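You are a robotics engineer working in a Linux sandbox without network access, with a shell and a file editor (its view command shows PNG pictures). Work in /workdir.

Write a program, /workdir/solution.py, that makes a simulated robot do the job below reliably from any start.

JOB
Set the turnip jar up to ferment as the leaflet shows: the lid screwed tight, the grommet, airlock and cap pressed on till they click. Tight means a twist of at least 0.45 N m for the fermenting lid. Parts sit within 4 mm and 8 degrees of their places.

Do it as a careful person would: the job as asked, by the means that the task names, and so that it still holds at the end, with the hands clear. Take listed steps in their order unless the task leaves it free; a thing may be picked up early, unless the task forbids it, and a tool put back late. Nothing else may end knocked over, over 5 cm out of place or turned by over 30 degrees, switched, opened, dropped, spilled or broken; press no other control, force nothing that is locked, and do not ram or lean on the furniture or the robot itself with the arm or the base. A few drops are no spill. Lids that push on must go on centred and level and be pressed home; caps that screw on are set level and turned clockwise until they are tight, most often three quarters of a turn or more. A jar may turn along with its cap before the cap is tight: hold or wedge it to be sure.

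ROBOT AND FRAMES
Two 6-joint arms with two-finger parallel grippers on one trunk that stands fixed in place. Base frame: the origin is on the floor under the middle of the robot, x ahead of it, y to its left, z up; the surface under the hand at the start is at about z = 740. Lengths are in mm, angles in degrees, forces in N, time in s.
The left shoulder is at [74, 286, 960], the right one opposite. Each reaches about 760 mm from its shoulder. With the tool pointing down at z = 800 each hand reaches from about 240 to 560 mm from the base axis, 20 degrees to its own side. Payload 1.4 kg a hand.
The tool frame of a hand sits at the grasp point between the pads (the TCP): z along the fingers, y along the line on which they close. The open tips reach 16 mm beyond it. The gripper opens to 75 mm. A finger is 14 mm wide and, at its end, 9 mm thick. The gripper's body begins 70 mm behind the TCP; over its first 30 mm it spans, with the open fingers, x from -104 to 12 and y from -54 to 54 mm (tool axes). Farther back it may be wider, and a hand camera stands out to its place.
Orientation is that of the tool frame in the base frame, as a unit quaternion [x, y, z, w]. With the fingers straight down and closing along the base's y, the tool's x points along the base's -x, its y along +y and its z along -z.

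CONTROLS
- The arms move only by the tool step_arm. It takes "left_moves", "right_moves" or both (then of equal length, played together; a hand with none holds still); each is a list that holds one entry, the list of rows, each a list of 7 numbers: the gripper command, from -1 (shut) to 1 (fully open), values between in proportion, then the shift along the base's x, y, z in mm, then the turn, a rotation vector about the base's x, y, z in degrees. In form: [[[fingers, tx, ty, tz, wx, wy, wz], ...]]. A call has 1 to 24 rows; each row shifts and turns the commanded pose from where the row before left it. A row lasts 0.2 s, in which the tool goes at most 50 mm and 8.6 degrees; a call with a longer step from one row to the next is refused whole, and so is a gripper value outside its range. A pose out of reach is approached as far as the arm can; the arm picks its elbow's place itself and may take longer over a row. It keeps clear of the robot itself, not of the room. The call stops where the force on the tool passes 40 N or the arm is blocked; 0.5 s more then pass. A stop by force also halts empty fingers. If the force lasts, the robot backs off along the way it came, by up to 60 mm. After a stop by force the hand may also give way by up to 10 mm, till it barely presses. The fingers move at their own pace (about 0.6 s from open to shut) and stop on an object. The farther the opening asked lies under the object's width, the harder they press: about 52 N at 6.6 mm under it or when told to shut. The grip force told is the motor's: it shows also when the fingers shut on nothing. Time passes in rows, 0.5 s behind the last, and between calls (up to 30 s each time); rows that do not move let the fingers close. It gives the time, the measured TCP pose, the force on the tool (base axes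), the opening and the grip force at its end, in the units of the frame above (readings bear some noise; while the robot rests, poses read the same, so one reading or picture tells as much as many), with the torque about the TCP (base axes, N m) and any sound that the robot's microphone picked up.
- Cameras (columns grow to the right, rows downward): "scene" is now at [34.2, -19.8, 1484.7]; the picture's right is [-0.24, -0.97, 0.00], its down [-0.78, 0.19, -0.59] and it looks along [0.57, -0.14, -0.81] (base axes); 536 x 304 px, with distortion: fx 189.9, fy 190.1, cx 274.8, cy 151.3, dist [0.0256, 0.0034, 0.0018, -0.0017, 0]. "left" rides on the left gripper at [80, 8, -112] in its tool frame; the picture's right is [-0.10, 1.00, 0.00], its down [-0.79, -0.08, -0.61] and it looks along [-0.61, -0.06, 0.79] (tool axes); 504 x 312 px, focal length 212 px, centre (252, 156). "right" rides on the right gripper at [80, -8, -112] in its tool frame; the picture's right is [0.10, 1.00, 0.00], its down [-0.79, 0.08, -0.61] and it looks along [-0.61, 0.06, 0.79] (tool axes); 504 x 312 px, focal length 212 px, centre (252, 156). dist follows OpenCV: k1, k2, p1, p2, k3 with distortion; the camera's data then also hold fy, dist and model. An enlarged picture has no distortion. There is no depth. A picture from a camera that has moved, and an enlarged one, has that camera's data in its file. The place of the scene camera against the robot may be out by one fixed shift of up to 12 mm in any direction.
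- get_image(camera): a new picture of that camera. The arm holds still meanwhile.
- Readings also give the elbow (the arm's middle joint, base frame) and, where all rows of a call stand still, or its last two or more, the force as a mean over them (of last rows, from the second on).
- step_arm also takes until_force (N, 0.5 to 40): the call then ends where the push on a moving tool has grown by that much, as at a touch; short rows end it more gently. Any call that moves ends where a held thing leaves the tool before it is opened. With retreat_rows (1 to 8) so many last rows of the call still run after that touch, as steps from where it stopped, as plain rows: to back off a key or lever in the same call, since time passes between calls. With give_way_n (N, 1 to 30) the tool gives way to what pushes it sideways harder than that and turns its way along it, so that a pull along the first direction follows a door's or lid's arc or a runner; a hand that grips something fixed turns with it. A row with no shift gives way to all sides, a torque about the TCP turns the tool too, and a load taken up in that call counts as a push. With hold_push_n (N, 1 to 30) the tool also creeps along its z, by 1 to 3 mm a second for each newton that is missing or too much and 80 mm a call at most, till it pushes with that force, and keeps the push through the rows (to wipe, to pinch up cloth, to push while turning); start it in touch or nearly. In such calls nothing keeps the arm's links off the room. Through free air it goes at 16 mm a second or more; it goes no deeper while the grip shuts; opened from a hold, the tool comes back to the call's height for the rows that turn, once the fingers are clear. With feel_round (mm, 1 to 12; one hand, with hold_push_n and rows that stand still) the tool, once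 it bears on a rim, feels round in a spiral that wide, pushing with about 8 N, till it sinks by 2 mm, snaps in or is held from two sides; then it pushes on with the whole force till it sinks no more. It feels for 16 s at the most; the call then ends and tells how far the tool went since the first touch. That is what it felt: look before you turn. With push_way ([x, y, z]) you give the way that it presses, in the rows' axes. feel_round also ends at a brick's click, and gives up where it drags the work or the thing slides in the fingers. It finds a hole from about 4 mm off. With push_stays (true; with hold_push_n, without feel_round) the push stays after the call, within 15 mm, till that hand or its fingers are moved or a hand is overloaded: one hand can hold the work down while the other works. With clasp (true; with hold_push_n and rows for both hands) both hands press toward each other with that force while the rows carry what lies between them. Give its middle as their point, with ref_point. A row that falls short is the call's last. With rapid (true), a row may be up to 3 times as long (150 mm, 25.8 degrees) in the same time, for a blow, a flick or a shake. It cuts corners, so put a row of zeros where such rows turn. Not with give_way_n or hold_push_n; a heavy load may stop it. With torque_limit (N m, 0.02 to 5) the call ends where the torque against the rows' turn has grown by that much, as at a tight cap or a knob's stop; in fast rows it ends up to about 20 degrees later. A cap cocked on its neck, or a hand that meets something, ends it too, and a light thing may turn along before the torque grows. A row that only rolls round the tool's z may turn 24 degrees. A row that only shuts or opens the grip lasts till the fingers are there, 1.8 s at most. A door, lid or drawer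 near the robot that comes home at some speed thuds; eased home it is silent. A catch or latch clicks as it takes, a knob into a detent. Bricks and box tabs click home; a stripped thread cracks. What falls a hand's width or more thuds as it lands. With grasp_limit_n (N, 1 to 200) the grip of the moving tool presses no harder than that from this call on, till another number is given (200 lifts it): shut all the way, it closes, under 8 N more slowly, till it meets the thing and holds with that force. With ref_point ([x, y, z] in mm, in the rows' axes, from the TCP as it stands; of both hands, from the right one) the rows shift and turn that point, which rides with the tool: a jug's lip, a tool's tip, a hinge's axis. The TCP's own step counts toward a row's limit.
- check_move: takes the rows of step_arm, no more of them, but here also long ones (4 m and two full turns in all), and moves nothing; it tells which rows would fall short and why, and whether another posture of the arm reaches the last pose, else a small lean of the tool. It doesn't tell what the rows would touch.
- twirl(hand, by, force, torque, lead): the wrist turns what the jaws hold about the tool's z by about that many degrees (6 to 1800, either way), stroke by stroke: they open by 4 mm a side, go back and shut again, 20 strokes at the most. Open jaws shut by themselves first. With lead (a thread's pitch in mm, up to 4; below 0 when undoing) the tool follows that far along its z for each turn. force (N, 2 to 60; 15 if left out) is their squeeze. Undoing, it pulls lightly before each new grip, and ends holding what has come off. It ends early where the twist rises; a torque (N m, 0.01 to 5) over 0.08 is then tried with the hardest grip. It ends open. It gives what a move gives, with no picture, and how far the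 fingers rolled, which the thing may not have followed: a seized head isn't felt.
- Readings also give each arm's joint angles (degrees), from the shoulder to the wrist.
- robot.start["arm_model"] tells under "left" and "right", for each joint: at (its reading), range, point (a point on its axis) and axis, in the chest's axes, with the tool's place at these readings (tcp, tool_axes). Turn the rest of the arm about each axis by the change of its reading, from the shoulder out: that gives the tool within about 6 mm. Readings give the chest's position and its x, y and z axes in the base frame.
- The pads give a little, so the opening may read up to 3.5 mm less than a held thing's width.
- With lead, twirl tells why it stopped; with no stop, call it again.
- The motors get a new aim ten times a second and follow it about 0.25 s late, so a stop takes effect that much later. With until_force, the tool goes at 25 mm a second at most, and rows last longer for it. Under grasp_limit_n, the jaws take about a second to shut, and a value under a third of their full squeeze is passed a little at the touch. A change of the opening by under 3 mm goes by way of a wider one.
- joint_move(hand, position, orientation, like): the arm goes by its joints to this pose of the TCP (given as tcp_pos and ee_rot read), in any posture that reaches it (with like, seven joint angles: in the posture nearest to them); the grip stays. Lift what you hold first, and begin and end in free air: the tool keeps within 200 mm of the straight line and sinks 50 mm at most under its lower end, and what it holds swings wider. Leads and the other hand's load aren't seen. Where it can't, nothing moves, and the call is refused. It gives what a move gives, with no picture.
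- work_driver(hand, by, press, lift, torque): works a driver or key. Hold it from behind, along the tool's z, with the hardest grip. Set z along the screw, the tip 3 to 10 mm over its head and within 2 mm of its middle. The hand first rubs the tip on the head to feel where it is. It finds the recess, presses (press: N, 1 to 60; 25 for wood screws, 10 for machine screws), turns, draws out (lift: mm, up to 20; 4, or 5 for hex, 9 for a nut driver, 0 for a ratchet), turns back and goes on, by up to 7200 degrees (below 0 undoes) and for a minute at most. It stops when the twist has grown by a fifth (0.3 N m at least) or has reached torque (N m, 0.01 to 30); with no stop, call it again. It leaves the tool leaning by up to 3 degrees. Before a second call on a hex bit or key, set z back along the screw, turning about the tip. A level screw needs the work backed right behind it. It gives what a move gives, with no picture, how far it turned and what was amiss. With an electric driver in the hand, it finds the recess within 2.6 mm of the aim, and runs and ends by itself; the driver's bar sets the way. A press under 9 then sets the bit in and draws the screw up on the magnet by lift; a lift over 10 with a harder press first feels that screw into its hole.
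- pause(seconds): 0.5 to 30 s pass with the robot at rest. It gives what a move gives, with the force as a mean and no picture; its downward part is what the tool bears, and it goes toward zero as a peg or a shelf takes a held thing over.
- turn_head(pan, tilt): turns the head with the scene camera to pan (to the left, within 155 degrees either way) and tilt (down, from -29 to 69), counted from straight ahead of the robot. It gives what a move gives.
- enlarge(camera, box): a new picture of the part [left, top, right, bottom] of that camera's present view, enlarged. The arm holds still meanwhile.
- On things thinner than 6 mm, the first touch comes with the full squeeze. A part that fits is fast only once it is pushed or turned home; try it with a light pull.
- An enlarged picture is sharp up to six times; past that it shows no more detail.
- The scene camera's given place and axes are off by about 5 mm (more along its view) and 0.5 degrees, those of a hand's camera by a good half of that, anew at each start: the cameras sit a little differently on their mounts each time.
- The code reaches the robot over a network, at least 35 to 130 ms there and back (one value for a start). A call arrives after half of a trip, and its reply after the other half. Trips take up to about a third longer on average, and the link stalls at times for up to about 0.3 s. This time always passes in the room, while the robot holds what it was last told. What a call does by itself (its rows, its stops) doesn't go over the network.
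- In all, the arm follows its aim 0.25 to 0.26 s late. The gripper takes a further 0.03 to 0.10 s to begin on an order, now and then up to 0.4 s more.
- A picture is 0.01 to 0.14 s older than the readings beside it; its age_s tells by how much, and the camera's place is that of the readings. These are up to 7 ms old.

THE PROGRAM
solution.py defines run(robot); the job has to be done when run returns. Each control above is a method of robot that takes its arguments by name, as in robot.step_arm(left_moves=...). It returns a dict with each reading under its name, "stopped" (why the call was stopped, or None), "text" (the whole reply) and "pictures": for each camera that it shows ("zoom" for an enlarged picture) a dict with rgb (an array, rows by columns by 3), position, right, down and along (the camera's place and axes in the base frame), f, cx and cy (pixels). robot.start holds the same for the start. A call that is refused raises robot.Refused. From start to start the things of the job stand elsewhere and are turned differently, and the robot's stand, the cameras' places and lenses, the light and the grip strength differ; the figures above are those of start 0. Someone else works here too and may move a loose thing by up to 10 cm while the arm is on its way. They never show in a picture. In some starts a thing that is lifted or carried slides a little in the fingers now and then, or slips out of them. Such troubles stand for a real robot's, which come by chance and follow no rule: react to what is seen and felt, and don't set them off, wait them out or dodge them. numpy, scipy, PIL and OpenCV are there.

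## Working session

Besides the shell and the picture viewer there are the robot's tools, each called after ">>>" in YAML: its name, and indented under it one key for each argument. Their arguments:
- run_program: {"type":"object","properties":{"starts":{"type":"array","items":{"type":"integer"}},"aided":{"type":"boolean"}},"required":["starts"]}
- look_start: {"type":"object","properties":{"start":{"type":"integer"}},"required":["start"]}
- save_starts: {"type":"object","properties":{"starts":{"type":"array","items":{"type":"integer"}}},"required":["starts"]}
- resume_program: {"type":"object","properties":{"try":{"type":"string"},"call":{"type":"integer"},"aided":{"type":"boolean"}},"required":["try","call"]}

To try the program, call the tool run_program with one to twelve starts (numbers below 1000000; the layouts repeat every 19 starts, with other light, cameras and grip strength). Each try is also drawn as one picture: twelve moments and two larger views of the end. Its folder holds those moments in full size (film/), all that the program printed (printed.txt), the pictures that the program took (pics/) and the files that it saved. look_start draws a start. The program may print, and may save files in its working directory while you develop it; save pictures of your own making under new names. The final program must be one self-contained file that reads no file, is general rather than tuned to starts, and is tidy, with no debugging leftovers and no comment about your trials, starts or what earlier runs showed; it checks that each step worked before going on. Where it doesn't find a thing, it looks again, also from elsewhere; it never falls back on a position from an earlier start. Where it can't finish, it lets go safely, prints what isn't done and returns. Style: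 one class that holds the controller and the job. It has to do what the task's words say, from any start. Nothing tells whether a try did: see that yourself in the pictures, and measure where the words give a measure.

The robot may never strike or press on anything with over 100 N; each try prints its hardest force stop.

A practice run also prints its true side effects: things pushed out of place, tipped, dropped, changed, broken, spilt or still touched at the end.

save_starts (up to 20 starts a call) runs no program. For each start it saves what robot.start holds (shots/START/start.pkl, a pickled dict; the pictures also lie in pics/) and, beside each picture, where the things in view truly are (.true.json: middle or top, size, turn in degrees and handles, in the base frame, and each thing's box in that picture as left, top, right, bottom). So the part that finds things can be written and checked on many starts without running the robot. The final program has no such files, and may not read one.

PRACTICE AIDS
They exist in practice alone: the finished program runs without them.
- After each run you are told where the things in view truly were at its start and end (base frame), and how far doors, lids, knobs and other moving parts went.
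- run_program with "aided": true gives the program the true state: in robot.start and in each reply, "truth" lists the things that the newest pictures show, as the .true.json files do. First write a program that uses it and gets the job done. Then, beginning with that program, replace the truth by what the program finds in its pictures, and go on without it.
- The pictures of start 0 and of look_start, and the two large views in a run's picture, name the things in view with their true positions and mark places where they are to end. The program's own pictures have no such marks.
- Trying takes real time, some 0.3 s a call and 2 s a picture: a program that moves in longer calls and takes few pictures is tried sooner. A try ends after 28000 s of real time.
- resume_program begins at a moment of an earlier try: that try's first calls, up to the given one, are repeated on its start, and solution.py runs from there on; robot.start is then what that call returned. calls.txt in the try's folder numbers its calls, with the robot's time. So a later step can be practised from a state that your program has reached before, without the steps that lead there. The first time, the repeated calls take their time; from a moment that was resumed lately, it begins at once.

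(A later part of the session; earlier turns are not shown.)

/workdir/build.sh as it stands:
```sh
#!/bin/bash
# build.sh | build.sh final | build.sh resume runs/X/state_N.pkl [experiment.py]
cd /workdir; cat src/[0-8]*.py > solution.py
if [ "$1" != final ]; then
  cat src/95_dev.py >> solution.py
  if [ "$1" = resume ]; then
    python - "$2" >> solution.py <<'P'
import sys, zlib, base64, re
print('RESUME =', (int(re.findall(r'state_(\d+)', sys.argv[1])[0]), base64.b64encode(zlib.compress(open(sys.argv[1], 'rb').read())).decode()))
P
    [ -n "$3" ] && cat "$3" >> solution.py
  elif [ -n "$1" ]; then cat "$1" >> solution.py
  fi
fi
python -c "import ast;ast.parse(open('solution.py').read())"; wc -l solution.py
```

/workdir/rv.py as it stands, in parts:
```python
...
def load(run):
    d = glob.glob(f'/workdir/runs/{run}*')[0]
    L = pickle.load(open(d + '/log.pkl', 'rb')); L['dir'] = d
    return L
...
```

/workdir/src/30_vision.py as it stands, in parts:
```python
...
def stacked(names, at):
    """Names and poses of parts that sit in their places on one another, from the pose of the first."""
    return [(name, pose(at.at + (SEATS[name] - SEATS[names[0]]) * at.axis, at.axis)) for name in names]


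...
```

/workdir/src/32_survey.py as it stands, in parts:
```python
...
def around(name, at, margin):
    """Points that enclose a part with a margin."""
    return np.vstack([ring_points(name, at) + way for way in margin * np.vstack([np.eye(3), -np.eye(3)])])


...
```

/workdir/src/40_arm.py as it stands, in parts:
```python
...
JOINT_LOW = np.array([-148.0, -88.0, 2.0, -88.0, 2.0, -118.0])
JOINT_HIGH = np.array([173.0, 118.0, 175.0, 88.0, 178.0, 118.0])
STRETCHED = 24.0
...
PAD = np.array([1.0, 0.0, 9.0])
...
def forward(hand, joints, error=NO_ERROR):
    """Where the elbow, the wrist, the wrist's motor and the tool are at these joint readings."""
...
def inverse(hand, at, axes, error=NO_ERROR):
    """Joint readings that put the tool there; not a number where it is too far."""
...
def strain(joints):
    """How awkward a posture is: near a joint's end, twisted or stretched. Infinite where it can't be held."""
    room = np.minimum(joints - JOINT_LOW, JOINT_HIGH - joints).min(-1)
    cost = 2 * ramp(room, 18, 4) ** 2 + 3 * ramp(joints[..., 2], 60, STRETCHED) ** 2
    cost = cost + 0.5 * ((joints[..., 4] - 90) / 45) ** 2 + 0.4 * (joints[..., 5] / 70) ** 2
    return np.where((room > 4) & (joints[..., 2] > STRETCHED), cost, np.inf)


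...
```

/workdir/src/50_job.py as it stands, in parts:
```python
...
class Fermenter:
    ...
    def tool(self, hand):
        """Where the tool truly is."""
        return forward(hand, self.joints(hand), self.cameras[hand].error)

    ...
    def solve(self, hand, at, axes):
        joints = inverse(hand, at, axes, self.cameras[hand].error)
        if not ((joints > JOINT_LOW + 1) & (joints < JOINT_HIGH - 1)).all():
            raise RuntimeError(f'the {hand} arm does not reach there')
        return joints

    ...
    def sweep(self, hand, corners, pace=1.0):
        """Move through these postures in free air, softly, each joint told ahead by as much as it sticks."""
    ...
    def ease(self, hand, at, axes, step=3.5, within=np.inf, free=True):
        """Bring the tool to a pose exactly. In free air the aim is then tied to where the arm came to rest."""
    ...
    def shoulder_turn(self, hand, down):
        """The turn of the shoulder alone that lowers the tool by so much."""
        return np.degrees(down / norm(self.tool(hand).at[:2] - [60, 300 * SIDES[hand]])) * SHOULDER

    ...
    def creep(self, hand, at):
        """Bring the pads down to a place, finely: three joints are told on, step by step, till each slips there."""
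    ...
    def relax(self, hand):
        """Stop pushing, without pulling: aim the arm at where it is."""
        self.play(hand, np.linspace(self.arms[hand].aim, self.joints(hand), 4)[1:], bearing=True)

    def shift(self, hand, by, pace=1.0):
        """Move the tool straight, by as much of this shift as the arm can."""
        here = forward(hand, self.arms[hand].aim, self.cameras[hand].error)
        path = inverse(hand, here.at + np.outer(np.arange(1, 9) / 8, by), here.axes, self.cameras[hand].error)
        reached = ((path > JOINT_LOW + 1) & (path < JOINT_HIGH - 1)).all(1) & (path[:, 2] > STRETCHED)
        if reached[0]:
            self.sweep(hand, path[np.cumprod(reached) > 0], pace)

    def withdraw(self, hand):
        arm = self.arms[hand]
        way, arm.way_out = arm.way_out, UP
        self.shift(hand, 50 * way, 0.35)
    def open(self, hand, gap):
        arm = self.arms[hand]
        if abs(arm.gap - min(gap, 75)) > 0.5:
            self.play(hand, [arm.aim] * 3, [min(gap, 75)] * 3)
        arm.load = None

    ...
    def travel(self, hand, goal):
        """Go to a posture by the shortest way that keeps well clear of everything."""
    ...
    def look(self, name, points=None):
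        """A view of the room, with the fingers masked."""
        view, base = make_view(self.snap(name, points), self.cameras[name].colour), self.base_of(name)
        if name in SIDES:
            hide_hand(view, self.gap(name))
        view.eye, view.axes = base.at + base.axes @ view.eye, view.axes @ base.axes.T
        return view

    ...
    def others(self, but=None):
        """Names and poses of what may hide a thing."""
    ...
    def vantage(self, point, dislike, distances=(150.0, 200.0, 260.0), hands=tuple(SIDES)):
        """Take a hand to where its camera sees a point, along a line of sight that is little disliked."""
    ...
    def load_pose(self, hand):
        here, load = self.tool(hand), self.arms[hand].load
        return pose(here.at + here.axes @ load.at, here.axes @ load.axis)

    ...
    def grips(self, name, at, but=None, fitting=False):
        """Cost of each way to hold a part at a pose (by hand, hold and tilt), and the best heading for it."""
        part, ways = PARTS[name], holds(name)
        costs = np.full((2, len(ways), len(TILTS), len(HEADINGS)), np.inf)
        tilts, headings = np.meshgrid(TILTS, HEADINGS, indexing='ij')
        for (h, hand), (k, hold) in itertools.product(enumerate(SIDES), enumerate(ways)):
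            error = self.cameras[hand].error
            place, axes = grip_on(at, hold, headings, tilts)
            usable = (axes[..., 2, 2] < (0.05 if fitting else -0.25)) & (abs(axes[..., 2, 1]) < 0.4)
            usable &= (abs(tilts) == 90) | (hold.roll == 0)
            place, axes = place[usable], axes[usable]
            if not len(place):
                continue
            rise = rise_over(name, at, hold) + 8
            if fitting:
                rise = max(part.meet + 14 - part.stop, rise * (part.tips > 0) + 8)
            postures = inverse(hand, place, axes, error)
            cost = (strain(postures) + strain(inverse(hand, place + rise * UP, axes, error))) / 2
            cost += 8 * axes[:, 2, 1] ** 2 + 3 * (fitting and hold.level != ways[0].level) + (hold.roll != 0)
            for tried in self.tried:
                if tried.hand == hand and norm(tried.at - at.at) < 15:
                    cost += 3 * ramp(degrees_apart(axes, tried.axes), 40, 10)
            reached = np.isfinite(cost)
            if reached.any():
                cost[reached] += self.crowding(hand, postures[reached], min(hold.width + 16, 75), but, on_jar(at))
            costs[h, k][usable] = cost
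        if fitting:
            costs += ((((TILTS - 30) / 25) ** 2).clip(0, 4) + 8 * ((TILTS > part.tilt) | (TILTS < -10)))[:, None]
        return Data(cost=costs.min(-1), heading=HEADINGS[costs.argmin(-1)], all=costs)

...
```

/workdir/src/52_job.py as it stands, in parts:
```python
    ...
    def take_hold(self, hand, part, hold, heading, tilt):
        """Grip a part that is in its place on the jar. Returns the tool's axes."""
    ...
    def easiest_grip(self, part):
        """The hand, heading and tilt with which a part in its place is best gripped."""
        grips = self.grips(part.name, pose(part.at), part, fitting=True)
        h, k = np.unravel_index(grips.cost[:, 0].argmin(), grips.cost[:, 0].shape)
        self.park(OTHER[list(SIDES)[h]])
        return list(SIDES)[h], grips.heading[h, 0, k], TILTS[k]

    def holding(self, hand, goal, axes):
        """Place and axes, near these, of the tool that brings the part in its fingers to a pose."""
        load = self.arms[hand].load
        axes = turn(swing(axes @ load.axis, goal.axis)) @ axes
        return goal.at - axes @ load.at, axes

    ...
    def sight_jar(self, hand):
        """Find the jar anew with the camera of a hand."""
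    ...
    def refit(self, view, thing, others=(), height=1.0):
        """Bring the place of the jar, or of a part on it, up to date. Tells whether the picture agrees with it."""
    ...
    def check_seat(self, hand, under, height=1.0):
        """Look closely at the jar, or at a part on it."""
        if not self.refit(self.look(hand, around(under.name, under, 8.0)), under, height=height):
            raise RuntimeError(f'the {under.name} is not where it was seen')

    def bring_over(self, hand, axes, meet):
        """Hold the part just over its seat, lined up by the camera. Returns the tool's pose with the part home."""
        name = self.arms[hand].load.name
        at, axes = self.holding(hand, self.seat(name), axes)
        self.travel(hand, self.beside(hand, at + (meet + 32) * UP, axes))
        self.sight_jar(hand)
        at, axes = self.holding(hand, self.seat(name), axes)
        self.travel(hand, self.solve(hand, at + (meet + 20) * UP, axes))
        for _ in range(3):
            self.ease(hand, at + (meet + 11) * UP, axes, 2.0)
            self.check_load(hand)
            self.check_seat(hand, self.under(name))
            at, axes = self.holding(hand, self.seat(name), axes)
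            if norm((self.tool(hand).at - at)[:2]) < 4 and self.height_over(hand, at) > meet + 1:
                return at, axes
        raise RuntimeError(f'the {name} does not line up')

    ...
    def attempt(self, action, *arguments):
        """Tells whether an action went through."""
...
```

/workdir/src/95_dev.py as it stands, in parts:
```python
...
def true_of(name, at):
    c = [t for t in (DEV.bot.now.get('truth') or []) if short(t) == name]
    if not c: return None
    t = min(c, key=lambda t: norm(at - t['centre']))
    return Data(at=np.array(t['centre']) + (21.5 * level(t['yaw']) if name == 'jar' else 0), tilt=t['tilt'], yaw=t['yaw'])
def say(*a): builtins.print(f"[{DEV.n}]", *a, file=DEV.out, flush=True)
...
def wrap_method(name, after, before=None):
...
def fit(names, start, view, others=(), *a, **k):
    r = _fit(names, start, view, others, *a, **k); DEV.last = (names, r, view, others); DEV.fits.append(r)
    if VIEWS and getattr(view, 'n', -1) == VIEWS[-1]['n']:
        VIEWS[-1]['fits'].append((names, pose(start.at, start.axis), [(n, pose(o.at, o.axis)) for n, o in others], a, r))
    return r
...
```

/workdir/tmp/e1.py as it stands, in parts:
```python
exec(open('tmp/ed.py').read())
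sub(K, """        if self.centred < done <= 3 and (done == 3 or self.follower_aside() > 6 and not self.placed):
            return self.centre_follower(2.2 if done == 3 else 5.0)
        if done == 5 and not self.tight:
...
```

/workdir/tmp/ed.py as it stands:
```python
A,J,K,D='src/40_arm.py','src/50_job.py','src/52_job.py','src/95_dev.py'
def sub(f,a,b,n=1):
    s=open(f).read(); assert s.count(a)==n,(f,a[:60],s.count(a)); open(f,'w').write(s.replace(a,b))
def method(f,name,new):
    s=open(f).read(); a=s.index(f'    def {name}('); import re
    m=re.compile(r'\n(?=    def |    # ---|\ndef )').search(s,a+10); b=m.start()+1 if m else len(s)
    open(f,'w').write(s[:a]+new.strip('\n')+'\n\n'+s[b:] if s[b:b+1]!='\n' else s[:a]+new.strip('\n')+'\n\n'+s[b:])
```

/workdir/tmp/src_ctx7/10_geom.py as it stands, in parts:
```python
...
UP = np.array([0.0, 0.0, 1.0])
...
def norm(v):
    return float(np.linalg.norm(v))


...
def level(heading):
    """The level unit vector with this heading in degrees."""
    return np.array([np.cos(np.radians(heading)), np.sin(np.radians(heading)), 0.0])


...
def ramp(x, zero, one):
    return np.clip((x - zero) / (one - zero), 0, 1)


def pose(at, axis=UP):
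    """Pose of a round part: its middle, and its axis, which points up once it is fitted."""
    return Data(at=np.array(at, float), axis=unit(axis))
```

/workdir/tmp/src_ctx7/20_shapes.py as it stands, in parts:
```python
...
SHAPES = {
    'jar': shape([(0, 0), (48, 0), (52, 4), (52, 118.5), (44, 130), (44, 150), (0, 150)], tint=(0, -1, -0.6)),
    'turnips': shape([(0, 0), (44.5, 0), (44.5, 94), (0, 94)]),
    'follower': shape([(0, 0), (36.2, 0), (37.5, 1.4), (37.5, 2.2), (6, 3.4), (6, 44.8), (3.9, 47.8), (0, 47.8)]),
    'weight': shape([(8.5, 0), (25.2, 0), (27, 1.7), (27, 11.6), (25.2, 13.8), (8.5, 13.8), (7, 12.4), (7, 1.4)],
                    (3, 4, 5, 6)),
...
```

```bash
cd /workdir && cat tmp/fo.py && python tmp/fo.py runs/056* runs/055_start95 2>&1 | cut -c1-200 | head -120; cat src/95_dev.py
```

```text
import sys, glob, pickle, re, numpy as np
np.set_printoptions(precision=1, suppress=True)
for d in sys.argv[1:]:
    P = pickle.load(open(d + '/log.pkl', 'rb')); L = P['log']; out = []; last = None
    steps = {}
    for l in open(d + '/dev.txt'):
        m = re.match(r'\[(\d+)\] (--- step (\d) (\w+)|stroke|handle gap)', l)
        if m: steps[int(m.group(1))] = (m.group(4) or m.group(2))[:3]
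    f = j = None; on = False
    for n, (c, k, r) in enumerate(L, 1 + P['first']):
        for x in r.get('truth') or []:
            if x['name'].endswith('follower'): f = np.array(x['centre'][:2])
            if x['name'].endswith(' jar'): a = np.radians(x['yaw']); j = np.array(x['centre'][:2]) + 21.5 * np.array([np.cos(a), np.sin(a)])
        if n in steps:
            on |= steps[n] == 'gas'
            if on: out.append('%s%.1f' % (steps[n][0], np.linalg.norm(f - j)))
    print(d[5:], ' '.join(o for k, o in enumerate(out) if k == 0 or o != out[k - 1]), 'END %.1f' % np.linalg.norm(f - j))
056_start103 g6.8 g6.1 l4.7 g5.6 s5.8 s4.8 s5.5 s4.8 g4.8 h5.8 s4.6 g4.6 c4.6 b4.6 b5.6 c5.6 END 5.6
056_start104 g2.3 l2.3 g1.5 s1.5 s2.4 s2.3 g2.3 h2.4 s1.9 g1.9 c1.9 b1.9 c3.2 END 3.2
056_start109 g0.5 l0.5 g0.5 s0.5 s0.8 s0.7 s1.5 g1.5 h2.7 s3.8 g3.0 c3.0 b3.0 c3.0 END 3.0
056_start99 g4.2 g4.8 l4.8 g4.8 s4.4 s4.3 s3.6 s3.5 g3.5 s3.2 g3.2 s2.4 g2.4 h2.8 s2.8 g2.8 c2.8 b2.8 c2.8 END 2.8
055_start95 g1.1 l1.1 g1.1 s0.9 s1.0 s1.1 s1.9 s1.2 g1.2 h1.8 s1.6 g1.6 c1.4 b2.4 c2.4 END 2.4


# ================================================================ DEV HARNESS (not in final)
import pickle, time, traceback, zlib, base64, builtins
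np.set_printoptions(precision=1, suppress=True, linewidth=200)
LOG, VIEWS, TROUBLES = [], [], []
DEV = Data(bot=None, n=0, t0=time.process_time(), last=None, out=None, fits=[])
def short(t): return t['name'].split()[0] if 'board' in t['name'] else t['name'].split()[-1]
def true_of(name, at):
    c = [t for t in (DEV.bot.now.get('truth') or []) if short(t) == name]
    if not c: return None
    t = min(c, key=lambda t: norm(at - t['centre']))
    return Data(at=np.array(t['centre']) + (21.5 * level(t['yaw']) if name == 'jar' else 0), tilt=t['tilt'], yaw=t['yaw'])
def say(*a): builtins.print(f"[{DEV.n}]", *a, file=DEV.out, flush=True)
def print(*a):
    say('>>', *a); TROUBLES.append(f"{DEV.n}:" + ' '.join(map(str, a)).replace('Trouble: ', '').replace('the ', '')[:60])
def versus(name, at):
    t = true_of(name, at.at)
    return f'{at.at} T{angle(at.axis, UP):.1f}' + (f' err{at.at - t.at} T{t.tilt} y{t.yaw:.0f}' if t else '')
def wrap_method(name, after, before=None):
    old = getattr(Fermenter, name)
    def new(self, *a, **k):
        if before: before(self, *a, **k)
        try:
            r = old(self, *a, **k)
        except Exception as e:
            if not getattr(e, 'told', 0):
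                e.told = 1; say('RAISE', name, repr(e)[:150], sc())
                if not isinstance(e, RuntimeError): say(traceback.format_exc()[-700:])
            raise
        after(self, r, *a, **k); return r
    setattr(Fermenter, name, new)
def a_call(self, r, control, **k):
    DEV.n += 1
    slim = dict(r, pictures={c: {a: b for a, b in p.items() if a != 'rgb'} for c, p in r.get('pictures', {}).items()})
    LOG.append((control, k, slim))
    if r.get('stopped'): say('STOPPED', r['stopped'][:150])
    if r.get('heard'): say('HEARD', r['heard'], r.get('left_force' if 'left_moves' in k else 'right_force'))
wrap_method('call', a_call)
def a_look(self, v, name, *a, **k):
    v.n = DEV.n; DEV.fits = []
    VIEWS.append(dict(n=DEV.n, camera=name, eye=v.eye, axes=v.axes, colour=self.cameras[name].colour, hidden=zlib.compress(np.uint8(v.hidden).tobytes()), fits=[]))
wrap_method('look', a_look)
_fit = fit
def fit(names, start, view, others=(), *a, **k):
    r = _fit(names, start, view, others, *a, **k); DEV.last = (names, r, view, others); DEV.fits.append(r)
    if VIEWS and getattr(view, 'n', -1) == VIEWS[-1]['n']:
        VIEWS[-1]['fits'].append((names, pose(start.at, start.axis), [(n, pose(o.at, o.axis)) for n, o in others], a, r))
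    return r
_closed = closed_end_of
def closed_end_of(name, part, view):
    r = _closed(name, part, view); say('closed end', name, r); return r
def sc(f=None): f = f or (DEV.last and DEV.last[1]); return 'sc%.2f/%.2f' % (f.score, f.seen) if f else ''
def yaws(self): return [(short(x), x['centre'][2], x['yaw']) for x in self.now.get('truth') or [] if short(x) in ('lid', 'jar')]
def checkpoint(self, *a):
    state = {k: v for k, v in vars(self).items() if k not in ('robot', 'now')}
    pickle.dump(state, open(f'state_{DEV.n:03d}.pkl', 'wb'))
    say('--- step', len(self.fitted), (ORDER + ['end'])[len(self.fitted)], '%.0fs' % self.now['time_s'], 'cpu%.0f' % (time.process_time() - DEV.t0))
def listing(s): return ' '.join(t.name[:3] + ('' if t.axis[2] > .9 else '_T%.0f' % angle(t.axis, UP)) for t in s.things)
wrap_method('step', lambda *a: None, checkpoint)
wrap_method('survey', lambda s, r: say('survey', listing(s), 'jar', s.jar.at, round(s.handle), s.handle_seen))
wrap_method('seek', lambda s, r, n: say('seek', listing(s)))
wrap_method('calibrate', lambda s, r, h: say('calib', h, s.cameras[h].error[:9], s.cameras[h].shift, s.arms[h].friction * 10, len(s.sightings)))
wrap_method('inspect', lambda s, r, h, t, **k: say('inspect', t.name, sc(), versus(t.name, r)))
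def a_load(s, r, h):
    l = s.arms[h].load
    say('load', sc(max(DEV.fits, key=lambda f: f.evidence)), 'n%d gap' % len(DEV.fits), s.gap(h), l.at, 'phi%.0f' % heading_of(-l.axis[[2, 0]]), versus(l.name, s.load_pose(h)))
wrap_method('check_load', a_load)
wrap_method('refit', lambda s, r, v, t, *a, **k: say('refit', t.name, sc(), versus(t.name, DEV.last[1]), (t.at - s.jar.at)[:2] if t.name == 'follower' else ''))
wrap_method('sight_jar', lambda s, r, h: say('sight', DEV.last[0], sc(), versus(DEV.last[0], DEV.last[1])))
def hd(axes): return heading_of(-axes[:, 0] + axes[:, 2])
def plan_text(r): return f'{r.hand} L{r.hold.level:.0f} a{r.hold.aside:.0f} r{r.hold.roll:.0f} tilt{r.tilt:.0f} cost{r.cost:.1f} to hd{hd(r.axes_there):.0f} ' + (f'STOPOVER {r.stopover.at} {r.stopover.axis}' if r.stopover else '')
wrap_method('pick', lambda *a: None, lambda s, t, r: say('pick', t.name, 'hd%.0f' % hd(r.axes), plan_text(r)))
wrap_method('plan_onward', lambda s, r, h: say('onward', plan_text(r)))
wrap_method('vantage', lambda s, r, *a: say('vantage', r, s.tool(r).at))
wrap_method('enter', lambda s, r, h, at, axes, meet: say('enter', r, s.tool(h).at - at, meet))
def a_lean(s, r, h, at, axes, before, force, radius=0.0, rows=4):
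    if rows > 1: say('  lean', force, radius or '', s.tool(h).at - at, s.now[h + '_force'], versus(s.arms[h].load.name, s.load_pose(h)))
wrap_method('lean', a_lean)
def stackz(s): return [(short(x)[:3], x['centre'][2], x['tilt']) for x in s.now.get('truth') or [] if short(x) in ('grommet', 'cup', 'cap') and x['centre'][2] > 880]
wrap_method('press_home', lambda s, r, h, name, axes, high: say('press_home', name, 'high%.1f' % high, 'clicks', s.clicks, stackz(s)))
wrap_method('grasp', lambda s, r, h, t, hold, axes, **k: say('grasp', t.name, 'gap', s.gap(h), (s.tool(h).at - tool_at(t, hold, axes)), s.now[h + '_force']))
wrap_method('sight_placed', lambda s, r, h: say('confirm', s.placed.name, sc(r[0]), 'off', r[0].at - r[1].at, versus(s.placed.name, r[0])))
wrap_method('stroke', lambda s, r, h, way, *a: say('stroke', h, 'first%.0f span%.0f tilt%.0f' % (way.first, way.span, way.tilt), 'turned%.0f' % r[0], r[1], yaws(s)))
wrap_method('plan_hold', lambda s, r: say('hold', {k: (v if k == 'hand' else round(float(v), 1)) for k, v in vars(r).items() if k != 'place'}))
wrap_method('hold_handle', lambda s, r, h: say('handle gap', s.gap(h.hand), yaws(s)))
def a_slide(s, r, h, down, onward=False):
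    l, name = s.arms[h].load, ORDER[len(s.fitted)]; t, c = true_of(name, s.tool(h).at), true_of('cup' if name in ('cap', 'bell') else 'lid', s.tool(h).at)
    T = s.tool(h); here = s.load_pose(h).at if l else T.at + T.axes @ PAD - (SHAPES[name].height / 2 + TIP) * UP
    say('  slide %.1f' % down, name if l else 'tips', here - s.seat(name).at, s.now[h + '_force'], 'true', t.at - c.at if t and c else '')
wrap_method('slide', a_slide)
wrap_method('sight_cap', lambda s, r, h: say('sight_cap', sc(r), 'low%.0f' % heading_of(r.axis), versus('cap', r), 'rel', true_of('cap', r.at).at - true_of('cup', r.at).at if true_of('cup', r.at) else ''))
wrap_method('nudge', lambda s, r, c: say('nudge', r[0], 'hd%.0f' % hd(r[1]), stackz(s)))
def b_across(s, h): DEV.was = s.arms[h].load.at.copy()
def a_across(s, r, h):
    t, c = true_of('cap', s.tool(h).at), true_of('cup', s.tool(h).at); T = s.tool(h)
    say('across', [sc(f) for f in DEV.fits], 'miss', T.axes @ (s.arms[h].load.at - DEV.was), 'rel', s.load_pose(h).at - s.seat('cap').at, 'true', t.at - c.at if t and c else '')
wrap_method('sight_across', a_across, b_across)
def b_creep(s, h, at, *a): DEV.track = []; DEV.goal = (h, at)
def c_track(s, *a, **k):
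    if getattr(DEV, 'goal', None): T = s.tool(DEV.goal[0]); DEV.track.append(T.at + T.axes @ PAD - DEV.goal[1])
def a_creep(s, r, h, at, *a):
    c_track(s); DEV.goal = None; t = np.array(DEV.track); say('  creep', len(t) - 1, 'from', t[0], 'to', t[-1], 'lowest %.1f' % t[:, 2].min())
wrap_method('creep', a_creep, b_creep); wrap_method('play', lambda *a, **k: None, c_track)
wrap_method('barred', lambda s, r, *a: r and say('barred'))
wrap_method('attempt', lambda *a: None)
RESUME = None
def run(robot):
    DEV.out = open('dev.txt', 'w')
    DEV.bot = b = Fermenter(robot)
    if RESUME:
        DEV.n = RESUME[0]
        vars(b).update(pickle.loads(zlib.decompress(base64.b64decode(RESUME[1]))))
        for h in SIDES:
            vars(b).setdefault('placed', None)
            b.play(h, b.tremble(h, b.arms[h].aim[None])); off = b.joints(h) - b.arms[h].aim
            if abs(off).max() > 1: say('RESYNC', h, off)
            b.arms[h].aim = b.joints(h)
    try:
        globals().get('experiment', Fermenter.work)(b)
    except Exception:
        builtins.print(traceback.format_exc()[-900:])
    finally:
        say('END cpu%.0f' % (time.process_time() - DEV.t0))
        builtins.print(' | '.join(TROUBLES)[-400:])
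        pickle.dump(dict(log=LOG, views=VIEWS, first=RESUME[0] if RESUME else 0), open('log.pkl', 'wb'))
```

```bash
cd /workdir && for r in 056_start103 056_start99 056_start104 056_start109; do echo == $r; awk '/--- step 3 gasket/{c++} c==1' runs/$r/dev.txt | grep -E "refit follower|grasp|vantage|--- step" | cut -c1-170; done; python tmp/fm.py 2>&1 | tail -40 | cut -c1-200
```

```text
== 056_start103
[194] --- step 3 gasket 354s cpu81
[195] vantage left [561.   44.8 980.1]
[197] refit follower sc0.90/0.49 [608.8  16.1 864.6] T2.3 err[-3.2  2.1  2.6] T0 y-9 [-6.8  3.4]
[201] refit follower sc0.83/0.32 [608.8  17.8 864. ] T3.3 err[-3.2  3.8  2. ] T0 y-9 [-6.8  5.1]
[203] grasp follower gap 10.2 [ 0.8 -0.4  1.6] [1.4, -1.5, 1.0]
[207] vantage left [565.5  38.1 977.7]
[209] refit follower sc0.91/0.46 [614.9  10.7 864.5] T2.2 err[-3.1  2.7  2.5] T0 y-9 [-1. -2.]
[213] refit follower sc0.95/0.16 [616.4  10.8 862.9] T1.9 err[-1.6  2.8  0.9] T0 y-9 [ 0.5 -1.9]
[215] grasp follower gap 10.4 [ 0.9 -0.7 -0.6] [0.7, -0.8, -0.9]
[221] vantage left [571.8  38.2 983.7]
[223] refit follower sc0.93/0.30 [614.    9.2 863.3] T1.7 err[-2.   1.2  1.3] T0 y-9 [-1.7 -3.8]
[227] refit follower sc0.93/0.25 [614.4  10.1 863.2] T2.0 err[-1.6  2.1  1.2] T0 y-9 [-1.4 -2.9]
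[229] grasp follower gap 10.1 [ 0.9 -0.8  1.7] [-1.8, 1.3, 0.3]
[235] vantage left [570.3  39.  983.7]
[237] refit follower sc0.90/0.31 [615.    8.7 863.1] T1.7 err[-1.   2.7  1.1] T0 y-10 [-1.3 -5. ]
[241] refit follower sc0.88/0.26 [614.7   9.3 863.3] T2.0 err[-1.3  3.3  1.3] T0 y-10 [-1.6 -4.4]
[243] grasp follower gap 10.3 [-1.  -0.2  1.1] [-1.2, 0.5, 0.0]
== 056_start99
[183] --- step 3 gasket 336s cpu64
[184] vantage left [509.4 -44.7 978.5]
[186] refit follower sc0.95/0.60 [554.9 -73.4 866.3] T2.7 err[-2.1 -1.4  4.3] T0 y136 [-5.3  2. ]
[190] refit follower sc0.83/0.42 [554.6 -73.3 865.9] T3.9 err[-2.4 -1.3  3.9] T0 y136 [-5.6  2.2]
[192] grasp follower gap 10.0 [-0.5  0.9 -3.4] [-0.3, 0.1, -0.2]
[198] vantage left [519.1 -41.4 976.7]
[200] refit follower sc0.92/0.64 [558.4 -79.  866.6] T2.7 err[-2.6 -3.   4.6] T0 y136 [-0.9 -2.2]
[204] refit follower sc0.79/0.40 [559.5 -76.5 866. ] T4.1 err[-1.5 -0.5  4. ] T0 y136 [0.2 0.4]
[206] grasp follower gap 9.4 [-0.2 -2.6  2.2] [0.4, -1.3, -0.2]
[211] vantage left [517.3 -43.9 980.2]
[213] refit follower sc0.94/0.61 [557.  -79.8 866.3] T2.6 err[-2.  -1.8  4.3] T0 y135 [-2.8 -4. ]
[217] refit follower sc0.85/0.43 [556.3 -78.7 865.9] T3.9 err[-2.7 -0.7  3.9] T0 y135 [-3.5 -2.9]
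[219] grasp follower gap 10.3 [ 0.4 -0.7 -0.3] [4.6, -2.7, 0.4]
[225] vantage left [515.8 -39.5 974.4]
[227] refit follower sc0.93/0.60 [560.4 -82.7 866.2] T2.8 err[-2.6 -2.7  4.2] T0 y134 [ 0.9 -5.8]
[231] refit follower sc0.78/0.39 [559.8 -82.  865.3] T3.3 err[-3.2 -2.   3.3] T0 y134 [ 0.3 -5.2]
[234] grasp follower gap 10.1 [ 1.9 -1.3 -3.6] [-1.4, 1.6, 0.6]
== 056_start104
[244] --- step 3 gasket 504s cpu79
[245] vantage left [438.1   3.1 959.1]
[247] refit follower sc0.91/0.17 [430.3  13.7 862.7] T1.8 err[-1.7 -4.3  0.7] T0 y-48 [-0.6 -1. ]
== 056_start109
[137] --- step 3 gasket 270s cpu49
[138] vantage left [472.  135.1 952.4]
[140] refit follower sc0.98/1.00 [468.7  88.7 864.6] T0.5 err[ 1.7 -2.3  2.6] T0 y6 [-0.6  0.8]
056_start103 197 true [-6.5  2. ] [[-0.3, 1.4], [-0.1, 0.7], [-1.4, 1.6], [-0.7, 0.8], [0.4, 0.3]] T2.3 sc0.83 0.73 seen 0.49
056_start103 209 true [-0.5 -4. ] [[-0.5, 2.0], [-0.4, 1.3], [-1.3, 1.9], [-0.6, 1.1], [-0.1, 1.1]] T2.2 sc0.76 0.69 seen 0.46
056_start103 223 true [-2.5 -4. ] [[0.8, 0.2], [0.7, -0.3], [0.3, 0.2], [0.6, -0.6], [-0.3, 0.4]] T1.7 sc0.77 0.75 seen 0.30
056_start103 237 true [-2.5 -6. ] [[1.2, 1.0], [1.3, 0.5], [0.9, 1.0], [1.2, 0.2], [0.2, 1.2]] T1.7 sc0.75 0.76 seen 0.31
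056_start104 127 true [-6.4 -6.5] [[0.2, -1.1], [0.0, -0.4], [-1.4, -0.7], [-1.4, -0.6], [0.2, -0.6]] T0.4 sc0.56 0.66 seen 0.43
056_start104 143 true [-2.4  0.5] [[0.1, -1.0], [0.1, -1.0], [0.8, -1.8], [0.3, -1.4], [-0.1, -0.7]] T1.0 sc0.61 0.74 seen 0.09
056_start104 247 true [-1.8  1.5] [[1.5, -4.0], [0.9, -2.7], [2.1, -4.0], [1.1, -3.8], [-1.1, -0.9]] T1.8 sc0.71 0.63 seen 0.17
056_start109 140 true [-0.4 -0.3] [[-0.2, 1.1], [-0.5, 0.3], [-0.7, 0.1], [-0.7, -0.2], [-0.4, 0.5]] T0.5 sc0.81 0.79 seen 1.00
056_start99 186 true [-4.2  0.4] [[-1.1, 1.6], [-1.3, 0.6], [-2.3, 1.5], [-1.8, 0.4], [-0.0, -0.4]] T2.7 sc0.73 0.70 seen 0.60
056_start99 200 true [-0.2 -3.6] [[-0.7, 1.4], [-0.8, 0.4], [-1.8, 1.2], [-1.2, 0.1], [0.5, -0.8]] T2.7 sc0.74 0.67 seen 0.64
056_start99 213 true [-2.2 -5.6] [[-0.6, 1.5], [-0.8, 0.5], [-1.8, 1.4], [-1.3, 0.3], [0.3, -0.5]] T2.6 sc0.66 0.66 seen 0.61
056_start99 227 true [ 1.8 -7.6] [[-0.9, 1.8], [-0.8, 0.4], [-2.0, 1.6], [-1.4, 0.4], [0.1, -0.3]] T2.8 sc0.70 0.67 seen 0.60
35 [1.62, 1.12, 1.85, 1.33, 0.92] [4.3 2.9 4.5 4.  1.8]
```

```bash
cd /workdir && cp -r src tmp/src_c14 && python - <<'E'
exec(open('tmp/ed.py').read())
method(J,'shift','''
    def shift(self, hand, by, pace=1.0):
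        """Move the tool straight, by as much of this shift as the arm can. The shoulder lifts it by the rest."""
        aim, error = self.arms[hand].aim, self.cameras[hand].error
        here = forward(hand, aim, error)
        path = inverse(hand, here.at + np.outer(np.arange(1, 9) / 8, by), here.axes, error)
        reached = ((path > JOINT_LOW + 1) & (path < JOINT_HIGH - 1)).all(1) & (path[:, 2] > STRETCHED)
        reached = np.cumprod(reached) > 0
        path = np.vstack([aim, path[reached]])
        self.sweep(hand, [*path[1:], path[-1] - self.shoulder_turn(hand, by[2] * (1 - reached.mean()))], pace)
''')
sub(J,'''            postures = inverse(hand, place, axes, error)
            cost = (strain(postures) + strain(inverse(hand, place + rise * UP, axes, error))) / 2
''','''            postures, lifted = inverse(hand, place, axes, error), inverse(hand, place + rise * UP, axes, error)
            cost = (strain(postures) + strain(lifted)) / 2
            cost += 5 * fitting * ramp(np.nan_to_num(lifted[:, 2]), 45, STRETCHED)
''')
sub(K,'''        self.travel(hand, self.solve(hand, at + (meet + 20) * UP, axes))
        for _ in range(3):
''','''        overs = at + np.outer(meet + np.array([20, 16, 12]), UP)
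        elbows = np.nan_to_num(inverse(hand, overs, axes, self.cameras[hand].error)[:, 2])
        self.travel(hand, self.solve(hand, overs[np.argmax(np.minimum(elbows, STRETCHED + 6))], axes))
        for _ in range(3):
''')
method(K,'centre_follower','''
    def sight_follower(self):
        """See from above how far the follower is off the jar's axis, which is taken to lean as the follower seems to."""
        follower = self.fitted[0]
        hand = self.vantage(follower.at + 20 * UP, lambda sight: 10 * (1 + sight[:, 2]), (190.0, 230.0))
        self.sight_jar(hand)
        view = self.look(hand, around('follower', follower, 16.0))
        if not (self.refit(view, self.jar) and self.refit(view, follower)):
            raise RuntimeError('the follower is not to be seen in the jar')
        leaning = pose(self.jar.at + SHAPES['jar'].height / 2 * (UP - follower.axis), follower.axis)
        jar = fit('jar', leaning, view, self.others(self.jar), 3.0, 0.5, (4.0, 4.0, 2.5))
        off, sight = follower.at - stacked(['jar', 'follower'], jar)[1][1].at, follower.at - view.eye
        return (off - sight * (off @ jar.axis) / (sight @ jar.axis)) * [1, 1, 0]

    def centre_follower(self, within):
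        """The follower slides about in the jar: take it by its stem and steer it to the middle of the jar's mouth."""
        follower, hold = self.fitted[0], Data(level=21.0, aside=0.0, roll=0.0, width=12.0)
        allowance = np.zeros(3)
        for attempts in range(5):
            off = self.sight_follower()
            if norm(off) < within + 0.3 * attempts:
                break
            allowance += 0.8 * off * (attempts > 0)
            hand, heading, tilt = self.easiest_grip(follower)
            self.take_hold(hand, follower, hold, heading, tilt)
            for _ in range(4):
                self.check_seat(hand, self.jar)
                here, held = self.tool(hand), self.load_pose(hand)
                lack = (self.jar.at - allowance - held.at - hold.level * held.axis) * [1, 1, 0]
                if norm(lack) < 0.9:
                    break
                self.creep(hand, here.at + here.axes @ PAD + lack)
            for part in self.fitted:
                part.at = np.append(self.jar.at[:2], part.at[2])
            self.relax(hand)
            self.open(hand, 30)
            self.shift(hand, 45 * UP, 0.3)
        self.centred = len(self.fitted)
''')
sub(K,"self.centre_follower(2.2 if done == 3 else 5.0)","self.centre_follower(1.7 if done == 3 else 4.0)")
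sub(D,"wrap_method('barred'","""def f_true(s):
    f, j = true_of('follower', s.jar.at), true_of('jar', s.jar.at); return (f.at - j.at)[:2] if f and j else ''
wrap_method('sight_follower', lambda s, r: say('follower off', r, 'true', f_true(s)))
def a_seat(s, r, h, under, *a):
    if s.arms[h].load and s.arms[h].load.name == 'follower' and s.fitted:
        p = s.load_pose(h); say('  held stem', (p.at + 21 * p.axis - s.jar.at)[:2], 'true', f_true(s))
wrap_method('check_seat', a_seat)
wrap_method('barred'""")
E
grep -n "def stacked" -A8 src/*.py; grep -n "def ramp" -A4 src/10_geom.py; grep -n "'jar'" src/20_shapes.py | head; awk 'length>120' src/[0-8]*.py; ls runs/056_start103/state_1*.pkl runs/056_start99/state_1*.pkl
cat > tmp/exp_f.py <<'E'

def experiment(b):
    for k in range(4):
        b.attempt(b.centre_follower, 1.7)
        say('=== done', f_true(b))
        if k == 3: break
        f = b.fitted[0]
        hand, heading, tilt = b.easiest_grip(f)
        axes = b.take_hold(hand, f, Data(level=21.0, aside=0.0, roll=0.0, width=12.0), heading, tilt)
        b.ease(hand, *b.holding(hand, pose(f.at + 6 * level(120 * k + 20)), axes), 1.0)
        b.open(hand, 30); b.shift(hand, 45 * UP, 0.3)
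E
```

```text
src/30_vision.py:134:def stacked(names, at):
src/30_vision.py-135-    """Names and poses of parts that sit in their places on one another, from the pose of the first."""
src/30_vision.py-136-    return [(name, pose(at.at + (SEATS[name] - SEATS[names[0]]) * at.axis, at.axis)) for name in names]
src/30_vision.py-137-
src/30_vision.py-138-
src/30_vision.py-139-def edge_lines(names, at, view, others, tilts, reach):
src/30_vision.py-140-    """The contour points of a stack of parts: how each moves with its pose, and the edges that lie across each."""
src/30_vision.py-141-    members, found, total = stacked(names, at), [], 0
src/30_vision.py-142-    for name, member in members:
65:def ramp(x, zero, one):
66-    return np.clip((x - zero) / (one - zero), 0, 1)
67-
68-
69-def pose(at, axis=UP):
18:    'jar': shape([(0, 0), (48, 0), (52, 4), (52, 118.5), (44, 130), (44, 150), (0, 150)], tint=(0, -1, -0.6)),
35:SEATS = {'jar': 75.0, 'turnips': 53.0, 'follower': 122.0, 'weight': 109.0, 'gasket': 148.0, 'lid': 155.0,
        """See from above how far the follower is off the jar's axis, which is taken to lean as the follower seems to."""
runs/056_start103/state_103.pkl
runs/056_start103/state_110.pkl
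runs/056_start103/state_152.pkl
runs/056_start103/state_165.pkl
runs/056_start103/state_194.pkl
runs/056_start99/state_125.pkl
runs/056_start99/state_156.pkl
runs/056_start99/state_183.pkl
```

```bash
cd /workdir && python - <<'E'
exec(open('tmp/ed.py').read())
sub(K,'''"""See from above how far the follower is off the jar's axis, which is taken to lean as the follower seems to."""''','''"""See from above how far the follower is off the jar's axis. The jar is taken to lean as it seems to."""''')
sub(K,'''            if norm(off) < within + 0.3 * attempts:
                break
''','''            if norm(off) < within + 0.3 * attempts:
                self.centred = len(self.fitted)
                return
''')
sub(K,'''            self.shift(hand, 45 * UP, 0.3)
        self.centred = len(self.fitted)
''','''            self.shift(hand, 45 * UP, 0.3)
        raise RuntimeError('the follower does not stay in the middle')
''')
E
./build.sh resume runs/056_start103/state_194.pkl tmp/exp_f.py
```

```text
2612 solution.py
```

>>> resume_program:
  try: "056_start103"
  call: 194
  aided: true

```text
start 103: the program ran to its end; ended at 831 s after 343 calls; force stops 1, the hardest at 40 N; side effects: none; picture: runs/057_start103/film.png
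truly, at the start (base frame, mm): turnip jar middle [597.0, 12.0, 815.0], turned 0.0 degrees; pickle follower middle [361.0, 26.0, 764.0], turned -19.0 degrees; stoneware weight middle [483.0, 246.0, 755.0], turned -136.0 degrees; stoneware weight middle [365.0, 209.0, 747.0], turned 95.0 degrees; jar gasket middle [581.0, 160.0, 761.0], turned -90.0 degrees; airlock bell middle [527.0, -121.0, 757.0], turned -34.0 degrees; fermenting lid middle [569.0, -232.0, 766.0], turned 156.0 degrees; lid grommet middle [398.0, -67.0, 750.0], turned -17.0 degrees; airlock cup middle [379.0, -207.0, 774.0], turned 42.0 degrees; airlock cap middle [534.0, -371.0, 755.0], turned 44.0 degrees; white fermenting board middle [526.0, 215.0, 748.0], turned -90.0 degrees; grey fermenting board middle [526.0, -255.0, 754.0], turned -90.0 degrees
truly, at the end (base frame, mm): turnip jar middle [597.0, 12.0, 815.0], turned 0.0 degrees; pickle follower middle [617.0, 11.0, 862.0], turned 17.0 degrees; stoneware weight middle [473.0, 164.0, 755.0], turned -139.0 degrees; stoneware weight middle [365.0, 209.0, 747.0], turned 95.0 degrees; jar gasket middle [581.0, 160.0, 761.0], turned -90.0 degrees; airlock bell middle [527.0, -121.0, 757.0], turned -34.0 degrees; fermenting lid middle [569.0, -232.0, 766.0], turned 156.0 degrees; lid grommet middle [398.0, -67.0, 750.0], turned -17.0 degrees; airlock cup middle [379.0, -207.0, 774.0], turned 42.0 degrees; airlock cap middle [534.0, -371.0, 755.0], turned 44.0 degrees; fermenting leaflet middle [822.0, -1.0, 873.0], turned -87.0 degrees; white fermenting board middle [526.0, 215.0, 748.0], turned -90.0 degrees; grey fermenting board middle [526.0, -255.0, 754.0], turned -90.0 degrees
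```

```bash
cd /workdir; grep -E "follower off|held stem|creep|===|>>|STOPPED|RESYNC|grasp" runs/057_start103/dev.txt | cut -c1-170; grep -E "^\[(1[0-9][0-9]|[0-9][0-9])\] (--- step|>>)" runs/056_start103/dev.txt | cut -c1-150
```

```text
[199] follower off [-3.7  5.6 -0. ] true [-3.5  5. ]
[205] grasp follower gap 10.3 [ 0.2 -0.9 -2.6] [-0.7, 0.3, 0.6]
[206]   held stem [-4.7  4.8] true [-4.5  3. ]
[224]   creep 18 from [-4.7  4.8  0. ] to [-0.6  0.4  0.4] lowest -0.6
[225]   held stem [0.1 1.7] true [0.5 0. ]
[228]   creep 3 from [0.1 1.7 0. ] to [-0.3  0.4 -0.3] lowest -0.3
[229]   held stem [0.4 1.5] true [ 1.5 -1. ]
[234]   creep 5 from [0.4 1.5 0. ] to [ 0.4  0.4 -0.2] lowest -0.4
[235]   held stem [0.6 0.9] true [ 1.5 -1. ]
[250]   creep 15 from [0.6 0.9 0. ] to [ 0.3 -0.7 -0.6] lowest -0.6
[256] follower off [ 1.4 -2.1  0. ] true [ 1.5 -2. ]
[263] grasp follower gap 10.6 [ 0.5  1.4 -1.3] [0.6, -0.9, 0.4]
[264]   held stem [ 3.5 -2.3] true [ 1.5 -2. ]
[271]   creep 7 from [ 4.6 -4.   0. ] to [ 0.3 -0.5 -0.3] lowest -0.5
[272]   held stem [0.1 0.3] true [-2.5  0. ]
[276]   creep 4 from [ 1.2 -1.4  0. ] to [ 0.2 -0.3 -0.2] lowest -0.4
[277]   held stem [-1.1  1. ] true [-3.5  1. ]
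[283] follower off [-2.9  1.  -0. ] true [-4.5  1. ]
[289] grasp follower gap 10.4 [0.1 1.2 2.5] [4.6, -2.5, 1.0]
[290]   held stem [-2.4  2.7] true [-3.5  1. ]
[305]   creep 15 from [-3.6  1.7  0. ] to [-0.3 -0.1 -0.8] lowest -0.8
[306]   held stem [1.3 0.4] true [ 0.5 -1. ]
[312] follower off [ 1.1 -0.4  0. ] true [ 0.5 -1. ]
[312] === done [ 0.5 -1. ]
[318] grasp follower gap 10.3 [-0.9  1.  -1. ] [0.4, 0.0, -0.6]
[324] follower off [ 5.3 -1.7  0. ] true [ 3.5 -2. ]
[331] grasp follower gap 10.7 [ 0.2 -0.6 -1.6] [-2.3, 1.5, 0.3]
[332]   held stem [ 4.5 -2.4] true [ 3.5 -3. ]
[343]   creep 11 from [ 4.5 -2.4  0. ] to [-0.5 -0.3 -0.3] lowest -0.7
[344]   held stem [ 0.3 -0.2] true [-1.5 -1. ]
[350] follower off [ 0.1 -0.9  0. ] true [-1.5 -1. ]
[350] === done [-1.5 -1. ]
[356] grasp follower gap 10.4 [ 0.4 -1.1 -3.7] [0.0, -0.1, 0.1]
[362] follower off [-5.3  1.3 -0. ] true [-5.5  1. ]
[368] grasp follower gap 10.5 [-0.6 -0.6  0.4] [-3.9, 1.0, -1.0]
[369]   held stem [-5.8 -0.5] true [-6.5 -1. ]
[387]   creep 18 from [-5.8 -0.5  0. ] to [ 0.6 -0.1 -0.8] lowest -0.8
[388]   held stem [-0.1 -2.8] true [-1.5 -3. ]
[403]   creep 15 from [-0.1 -2.8  0. ] to [0.7 0.2 0.7] lowest -0.5
[404]   held stem [0.1 0.6] true [-0.5  0. ]
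[410] follower off [-0.1 -0.3  0. ] true [-0.5  0. ]
[410] === done [-0.5  0. ]
[416] grasp follower gap 10.6 [ 0.8 -0.8 -0.1] [-0.7, 0.3, 0.2]
[422] follower off [-1.8 -6.2  0. ] true [-1.5 -6. ]
[429] grasp follower gap 10.7 [ 1.4 -0.2 -0.6] [1.4, -0.1, -0.4]
[430]   held stem [ 1.1 -6.7] true [-1.5 -6. ]
[439]   creep 9 from [ 1.1 -6.7  0. ] to [-0.  -0.6 -0.8] lowest -0.8
[440]   held stem [-0.8 -4. ] true [-3.5 -3. ]
[463]   creep 23 from [-0.8 -4.   0. ] to [-0.5  0.5  1.2] lowest -0.2
[464]   held stem [-0.6  2. ] true [-3.5  2. ]
[472]   creep 8 from [-0.6  2.   0. ] to [ 0.2 -0.6  0.8] lowest 0.0
[473]   held stem [1.3 1.3] true [-1.5  1. ]
[480]   creep 7 from [1.3 1.3 0. ] to [-0.   0.6 -1.5] lowest -1.5
[486] follower off [-2.2  1.5 -0. ] true [-2.5  1. ]
[492] grasp follower gap 10.2 [-0.6  0.5 -0.5] [-4.4, 1.5, 0.6]
[493]   held stem [0.8 0.4] true [-2.5  1. ]
[506]   creep 13 from [-1.   1.6  0. ] to [ 0.2 -0.3  1. ] lowest 0.0
[507]   held stem [ 2.4 -0.5] true [-0.5  0. ]
[519]   creep 12 from [0.7 0.7 0. ] to [-0.3  0.5 -0.6] lowest -1.1
[520]   held stem [ 1.8 -0.1] true [-1.5  0. ]
[530]   creep 10 from [0.1 1.1 0. ] to [-0.1  0.6 -0.3] lowest -0.3
[531]   held stem [ 2.  -0.7] true [-1.5 -1. ]
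[537] follower off [-1.3  0.4 -0. ] true [-1.5 -1. ]
[537] === done [-1.5 -1. ]
[59] --- step 0 follower 78s cpu36
[88] >> Trouble: the follower is not to be seen in its place
[90] --- step 0 follower 155s cpu43
[103] --- step 1 weight 170s cpu49
[108] >> Trouble: the weight is not where it was seen
[110] --- step 1 weight 190s cpu53
[149] >> Trouble: the weight is not to be seen in its place
[152] --- step 1 weight 274s cpu67
[165] --- step 2 weight 290s cpu74
[194] --- step 3 gasket 354s cpu81
```

```bash
cd /workdir && python - <<'E'
exec(open('tmp/ed.py').read())
method(K,'centre_follower','''
    def centre_follower(self, within):
        """The follower slides about in the jar: take it by its stem and steer it to the middle of the jar's mouth."""
        follower, hold = self.fitted[0], Data(level=21.0, aside=0.0, roll=0.0, width=12.0)
        for attempts in range(5):
            off = self.sight_follower()
            if norm(off) < within + 0.3 * attempts:
                self.centred = len(self.fitted)
                return
            hand, heading, tilt = self.easiest_grip(follower)
            self.take_hold(hand, follower, hold, heading, tilt)
            for looks in range(4):
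                self.check_seat(hand, self.jar)
                here, held = self.tool(hand), self.load_pose(hand)
                lack = (self.jar.at - held.at - hold.level * held.axis) * [1, 1, 0]
                if not looks:
                    depth_error = (lack + off) @ level(heading) * level(heading)
                if norm(lack - depth_error) < 0.9:
                    break
                self.creep(hand, here.at + here.axes @ PAD + lack - depth_error)
            for part in self.fitted:
                part.at = np.append(self.jar.at[:2], part.at[2])
            self.relax(hand)
            self.open(hand, 30)
            self.shift(hand, 45 * UP, 0.3)
        raise RuntimeError('the follower does not stay in the middle')
''')
E
awk 'length>120' src/[0-8]*.py; ./build.sh final; sed -n 1,75p solution.py; grep -nE "open\(.*'[rw]|pickle|truth|DEV|say\(" solution.py | head; grep -n "^ *#" solution.py | cut -c1-150
```

```text
2467 solution.py
import itertools
from types import SimpleNamespace as Data

import cv2
import numpy as np
from scipy.spatial.transform import Rotation

UP = np.array([0.0, 0.0, 1.0])
TABLE = 740.0
BOARD = 8.0


# ---------------------------------------------------------------- geometry

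def norm(v):
    return float(np.linalg.norm(v))


def unit(v):
    v = np.asarray(v, float)
    return v / np.maximum(np.linalg.norm(v, axis=-1, keepdims=True), 1e-9)


def turn(vector):
    """Rotation matrix of a rotation vector in degrees."""
    return cv2.Rodrigues(np.radians(np.asarray(vector, float)))[0]


def turn_of(matrix):
    """Rotation vector of a rotation matrix, in degrees."""
    return np.degrees(Rotation.from_matrix(matrix).as_rotvec())


def angle(a, b):
    return float(np.degrees(np.arccos(np.clip(unit(a) @ unit(b), -1, 1))))


def swing(a, b):
    """The shortest rotation vector that takes direction a to direction b."""
    across = np.cross(unit(a), unit(b))
    return (unit(across) if norm(across) > 1e-6 else frame(a)[:, 0]) * angle(a, b)


def frame(axis):
    """A right-handed frame whose third column is the axis."""
    z = unit(axis)
    x = np.eye(3)[0 if abs(z[0]) < 0.8 else 1]
    x = unit(x - z * (x @ z))
    return np.array([x, np.cross(z, x), z]).T


def level(heading):
    """The level unit vector with this heading in degrees."""
    return np.array([np.cos(np.radians(heading)), np.sin(np.radians(heading)), 0.0])


def heading_of(v):
    return float(np.degrees(np.arctan2(v[1], v[0])))


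def wrap(degrees):
    return (degrees + 180) % 360 - 180


def ramp(x, zero, one):
    return np.clip((x - zero) / (one - zero), 0, 1)


def pose(at, axis=UP):
    """Pose of a round part: its middle, and its axis, which points up once it is fitted."""
    return Data(at=np.array(at, float), axis=unit(axis))


# ---------------------------------------------------------------- the parts

2128:        self.open(hand, load.hold.width + (3.5 if name == 'weight' else 14))
13:# ---------------------------------------------------------------- geometry
74:# ---------------------------------------------------------------- the parts
106:# Height of each part's middle over the jar's foot, once it is in its place.
196:# ---------------------------------------------------------------- pictures
429:# ---------------------------------------------------------------- the fingers in a hand camera's picture
431:# Sections of a finger along the tool's z: z, its edges in x, and its thickness.
479:# ---------------------------------------------------------------- finding things
709:# ---------------------------------------------------------------- the arms
725:# A camera's error: six joint offsets (degrees), a shift of its base (mm) and a twist of its mount (degrees).
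909:# ---------------------------------------------------------------- how the parts are handled
976:# ---------------------------------------------------------------- the controller and the job
992:    # ------------------------------------------------------------ readings and motion
1170:    # ------------------------------------------------------------ keeping clear
1263:    # ------------------------------------------------------------ looking
1589:    # ------------------------------------------------------------ planning grips
1715:    # ------------------------------------------------------------ fetching a part
1823:    # ------------------------------------------------------------ fitting a part
2214:    # ------------------------------------------------------------ screwing the lid on
2368:    # ------------------------------------------------------------ the job
```

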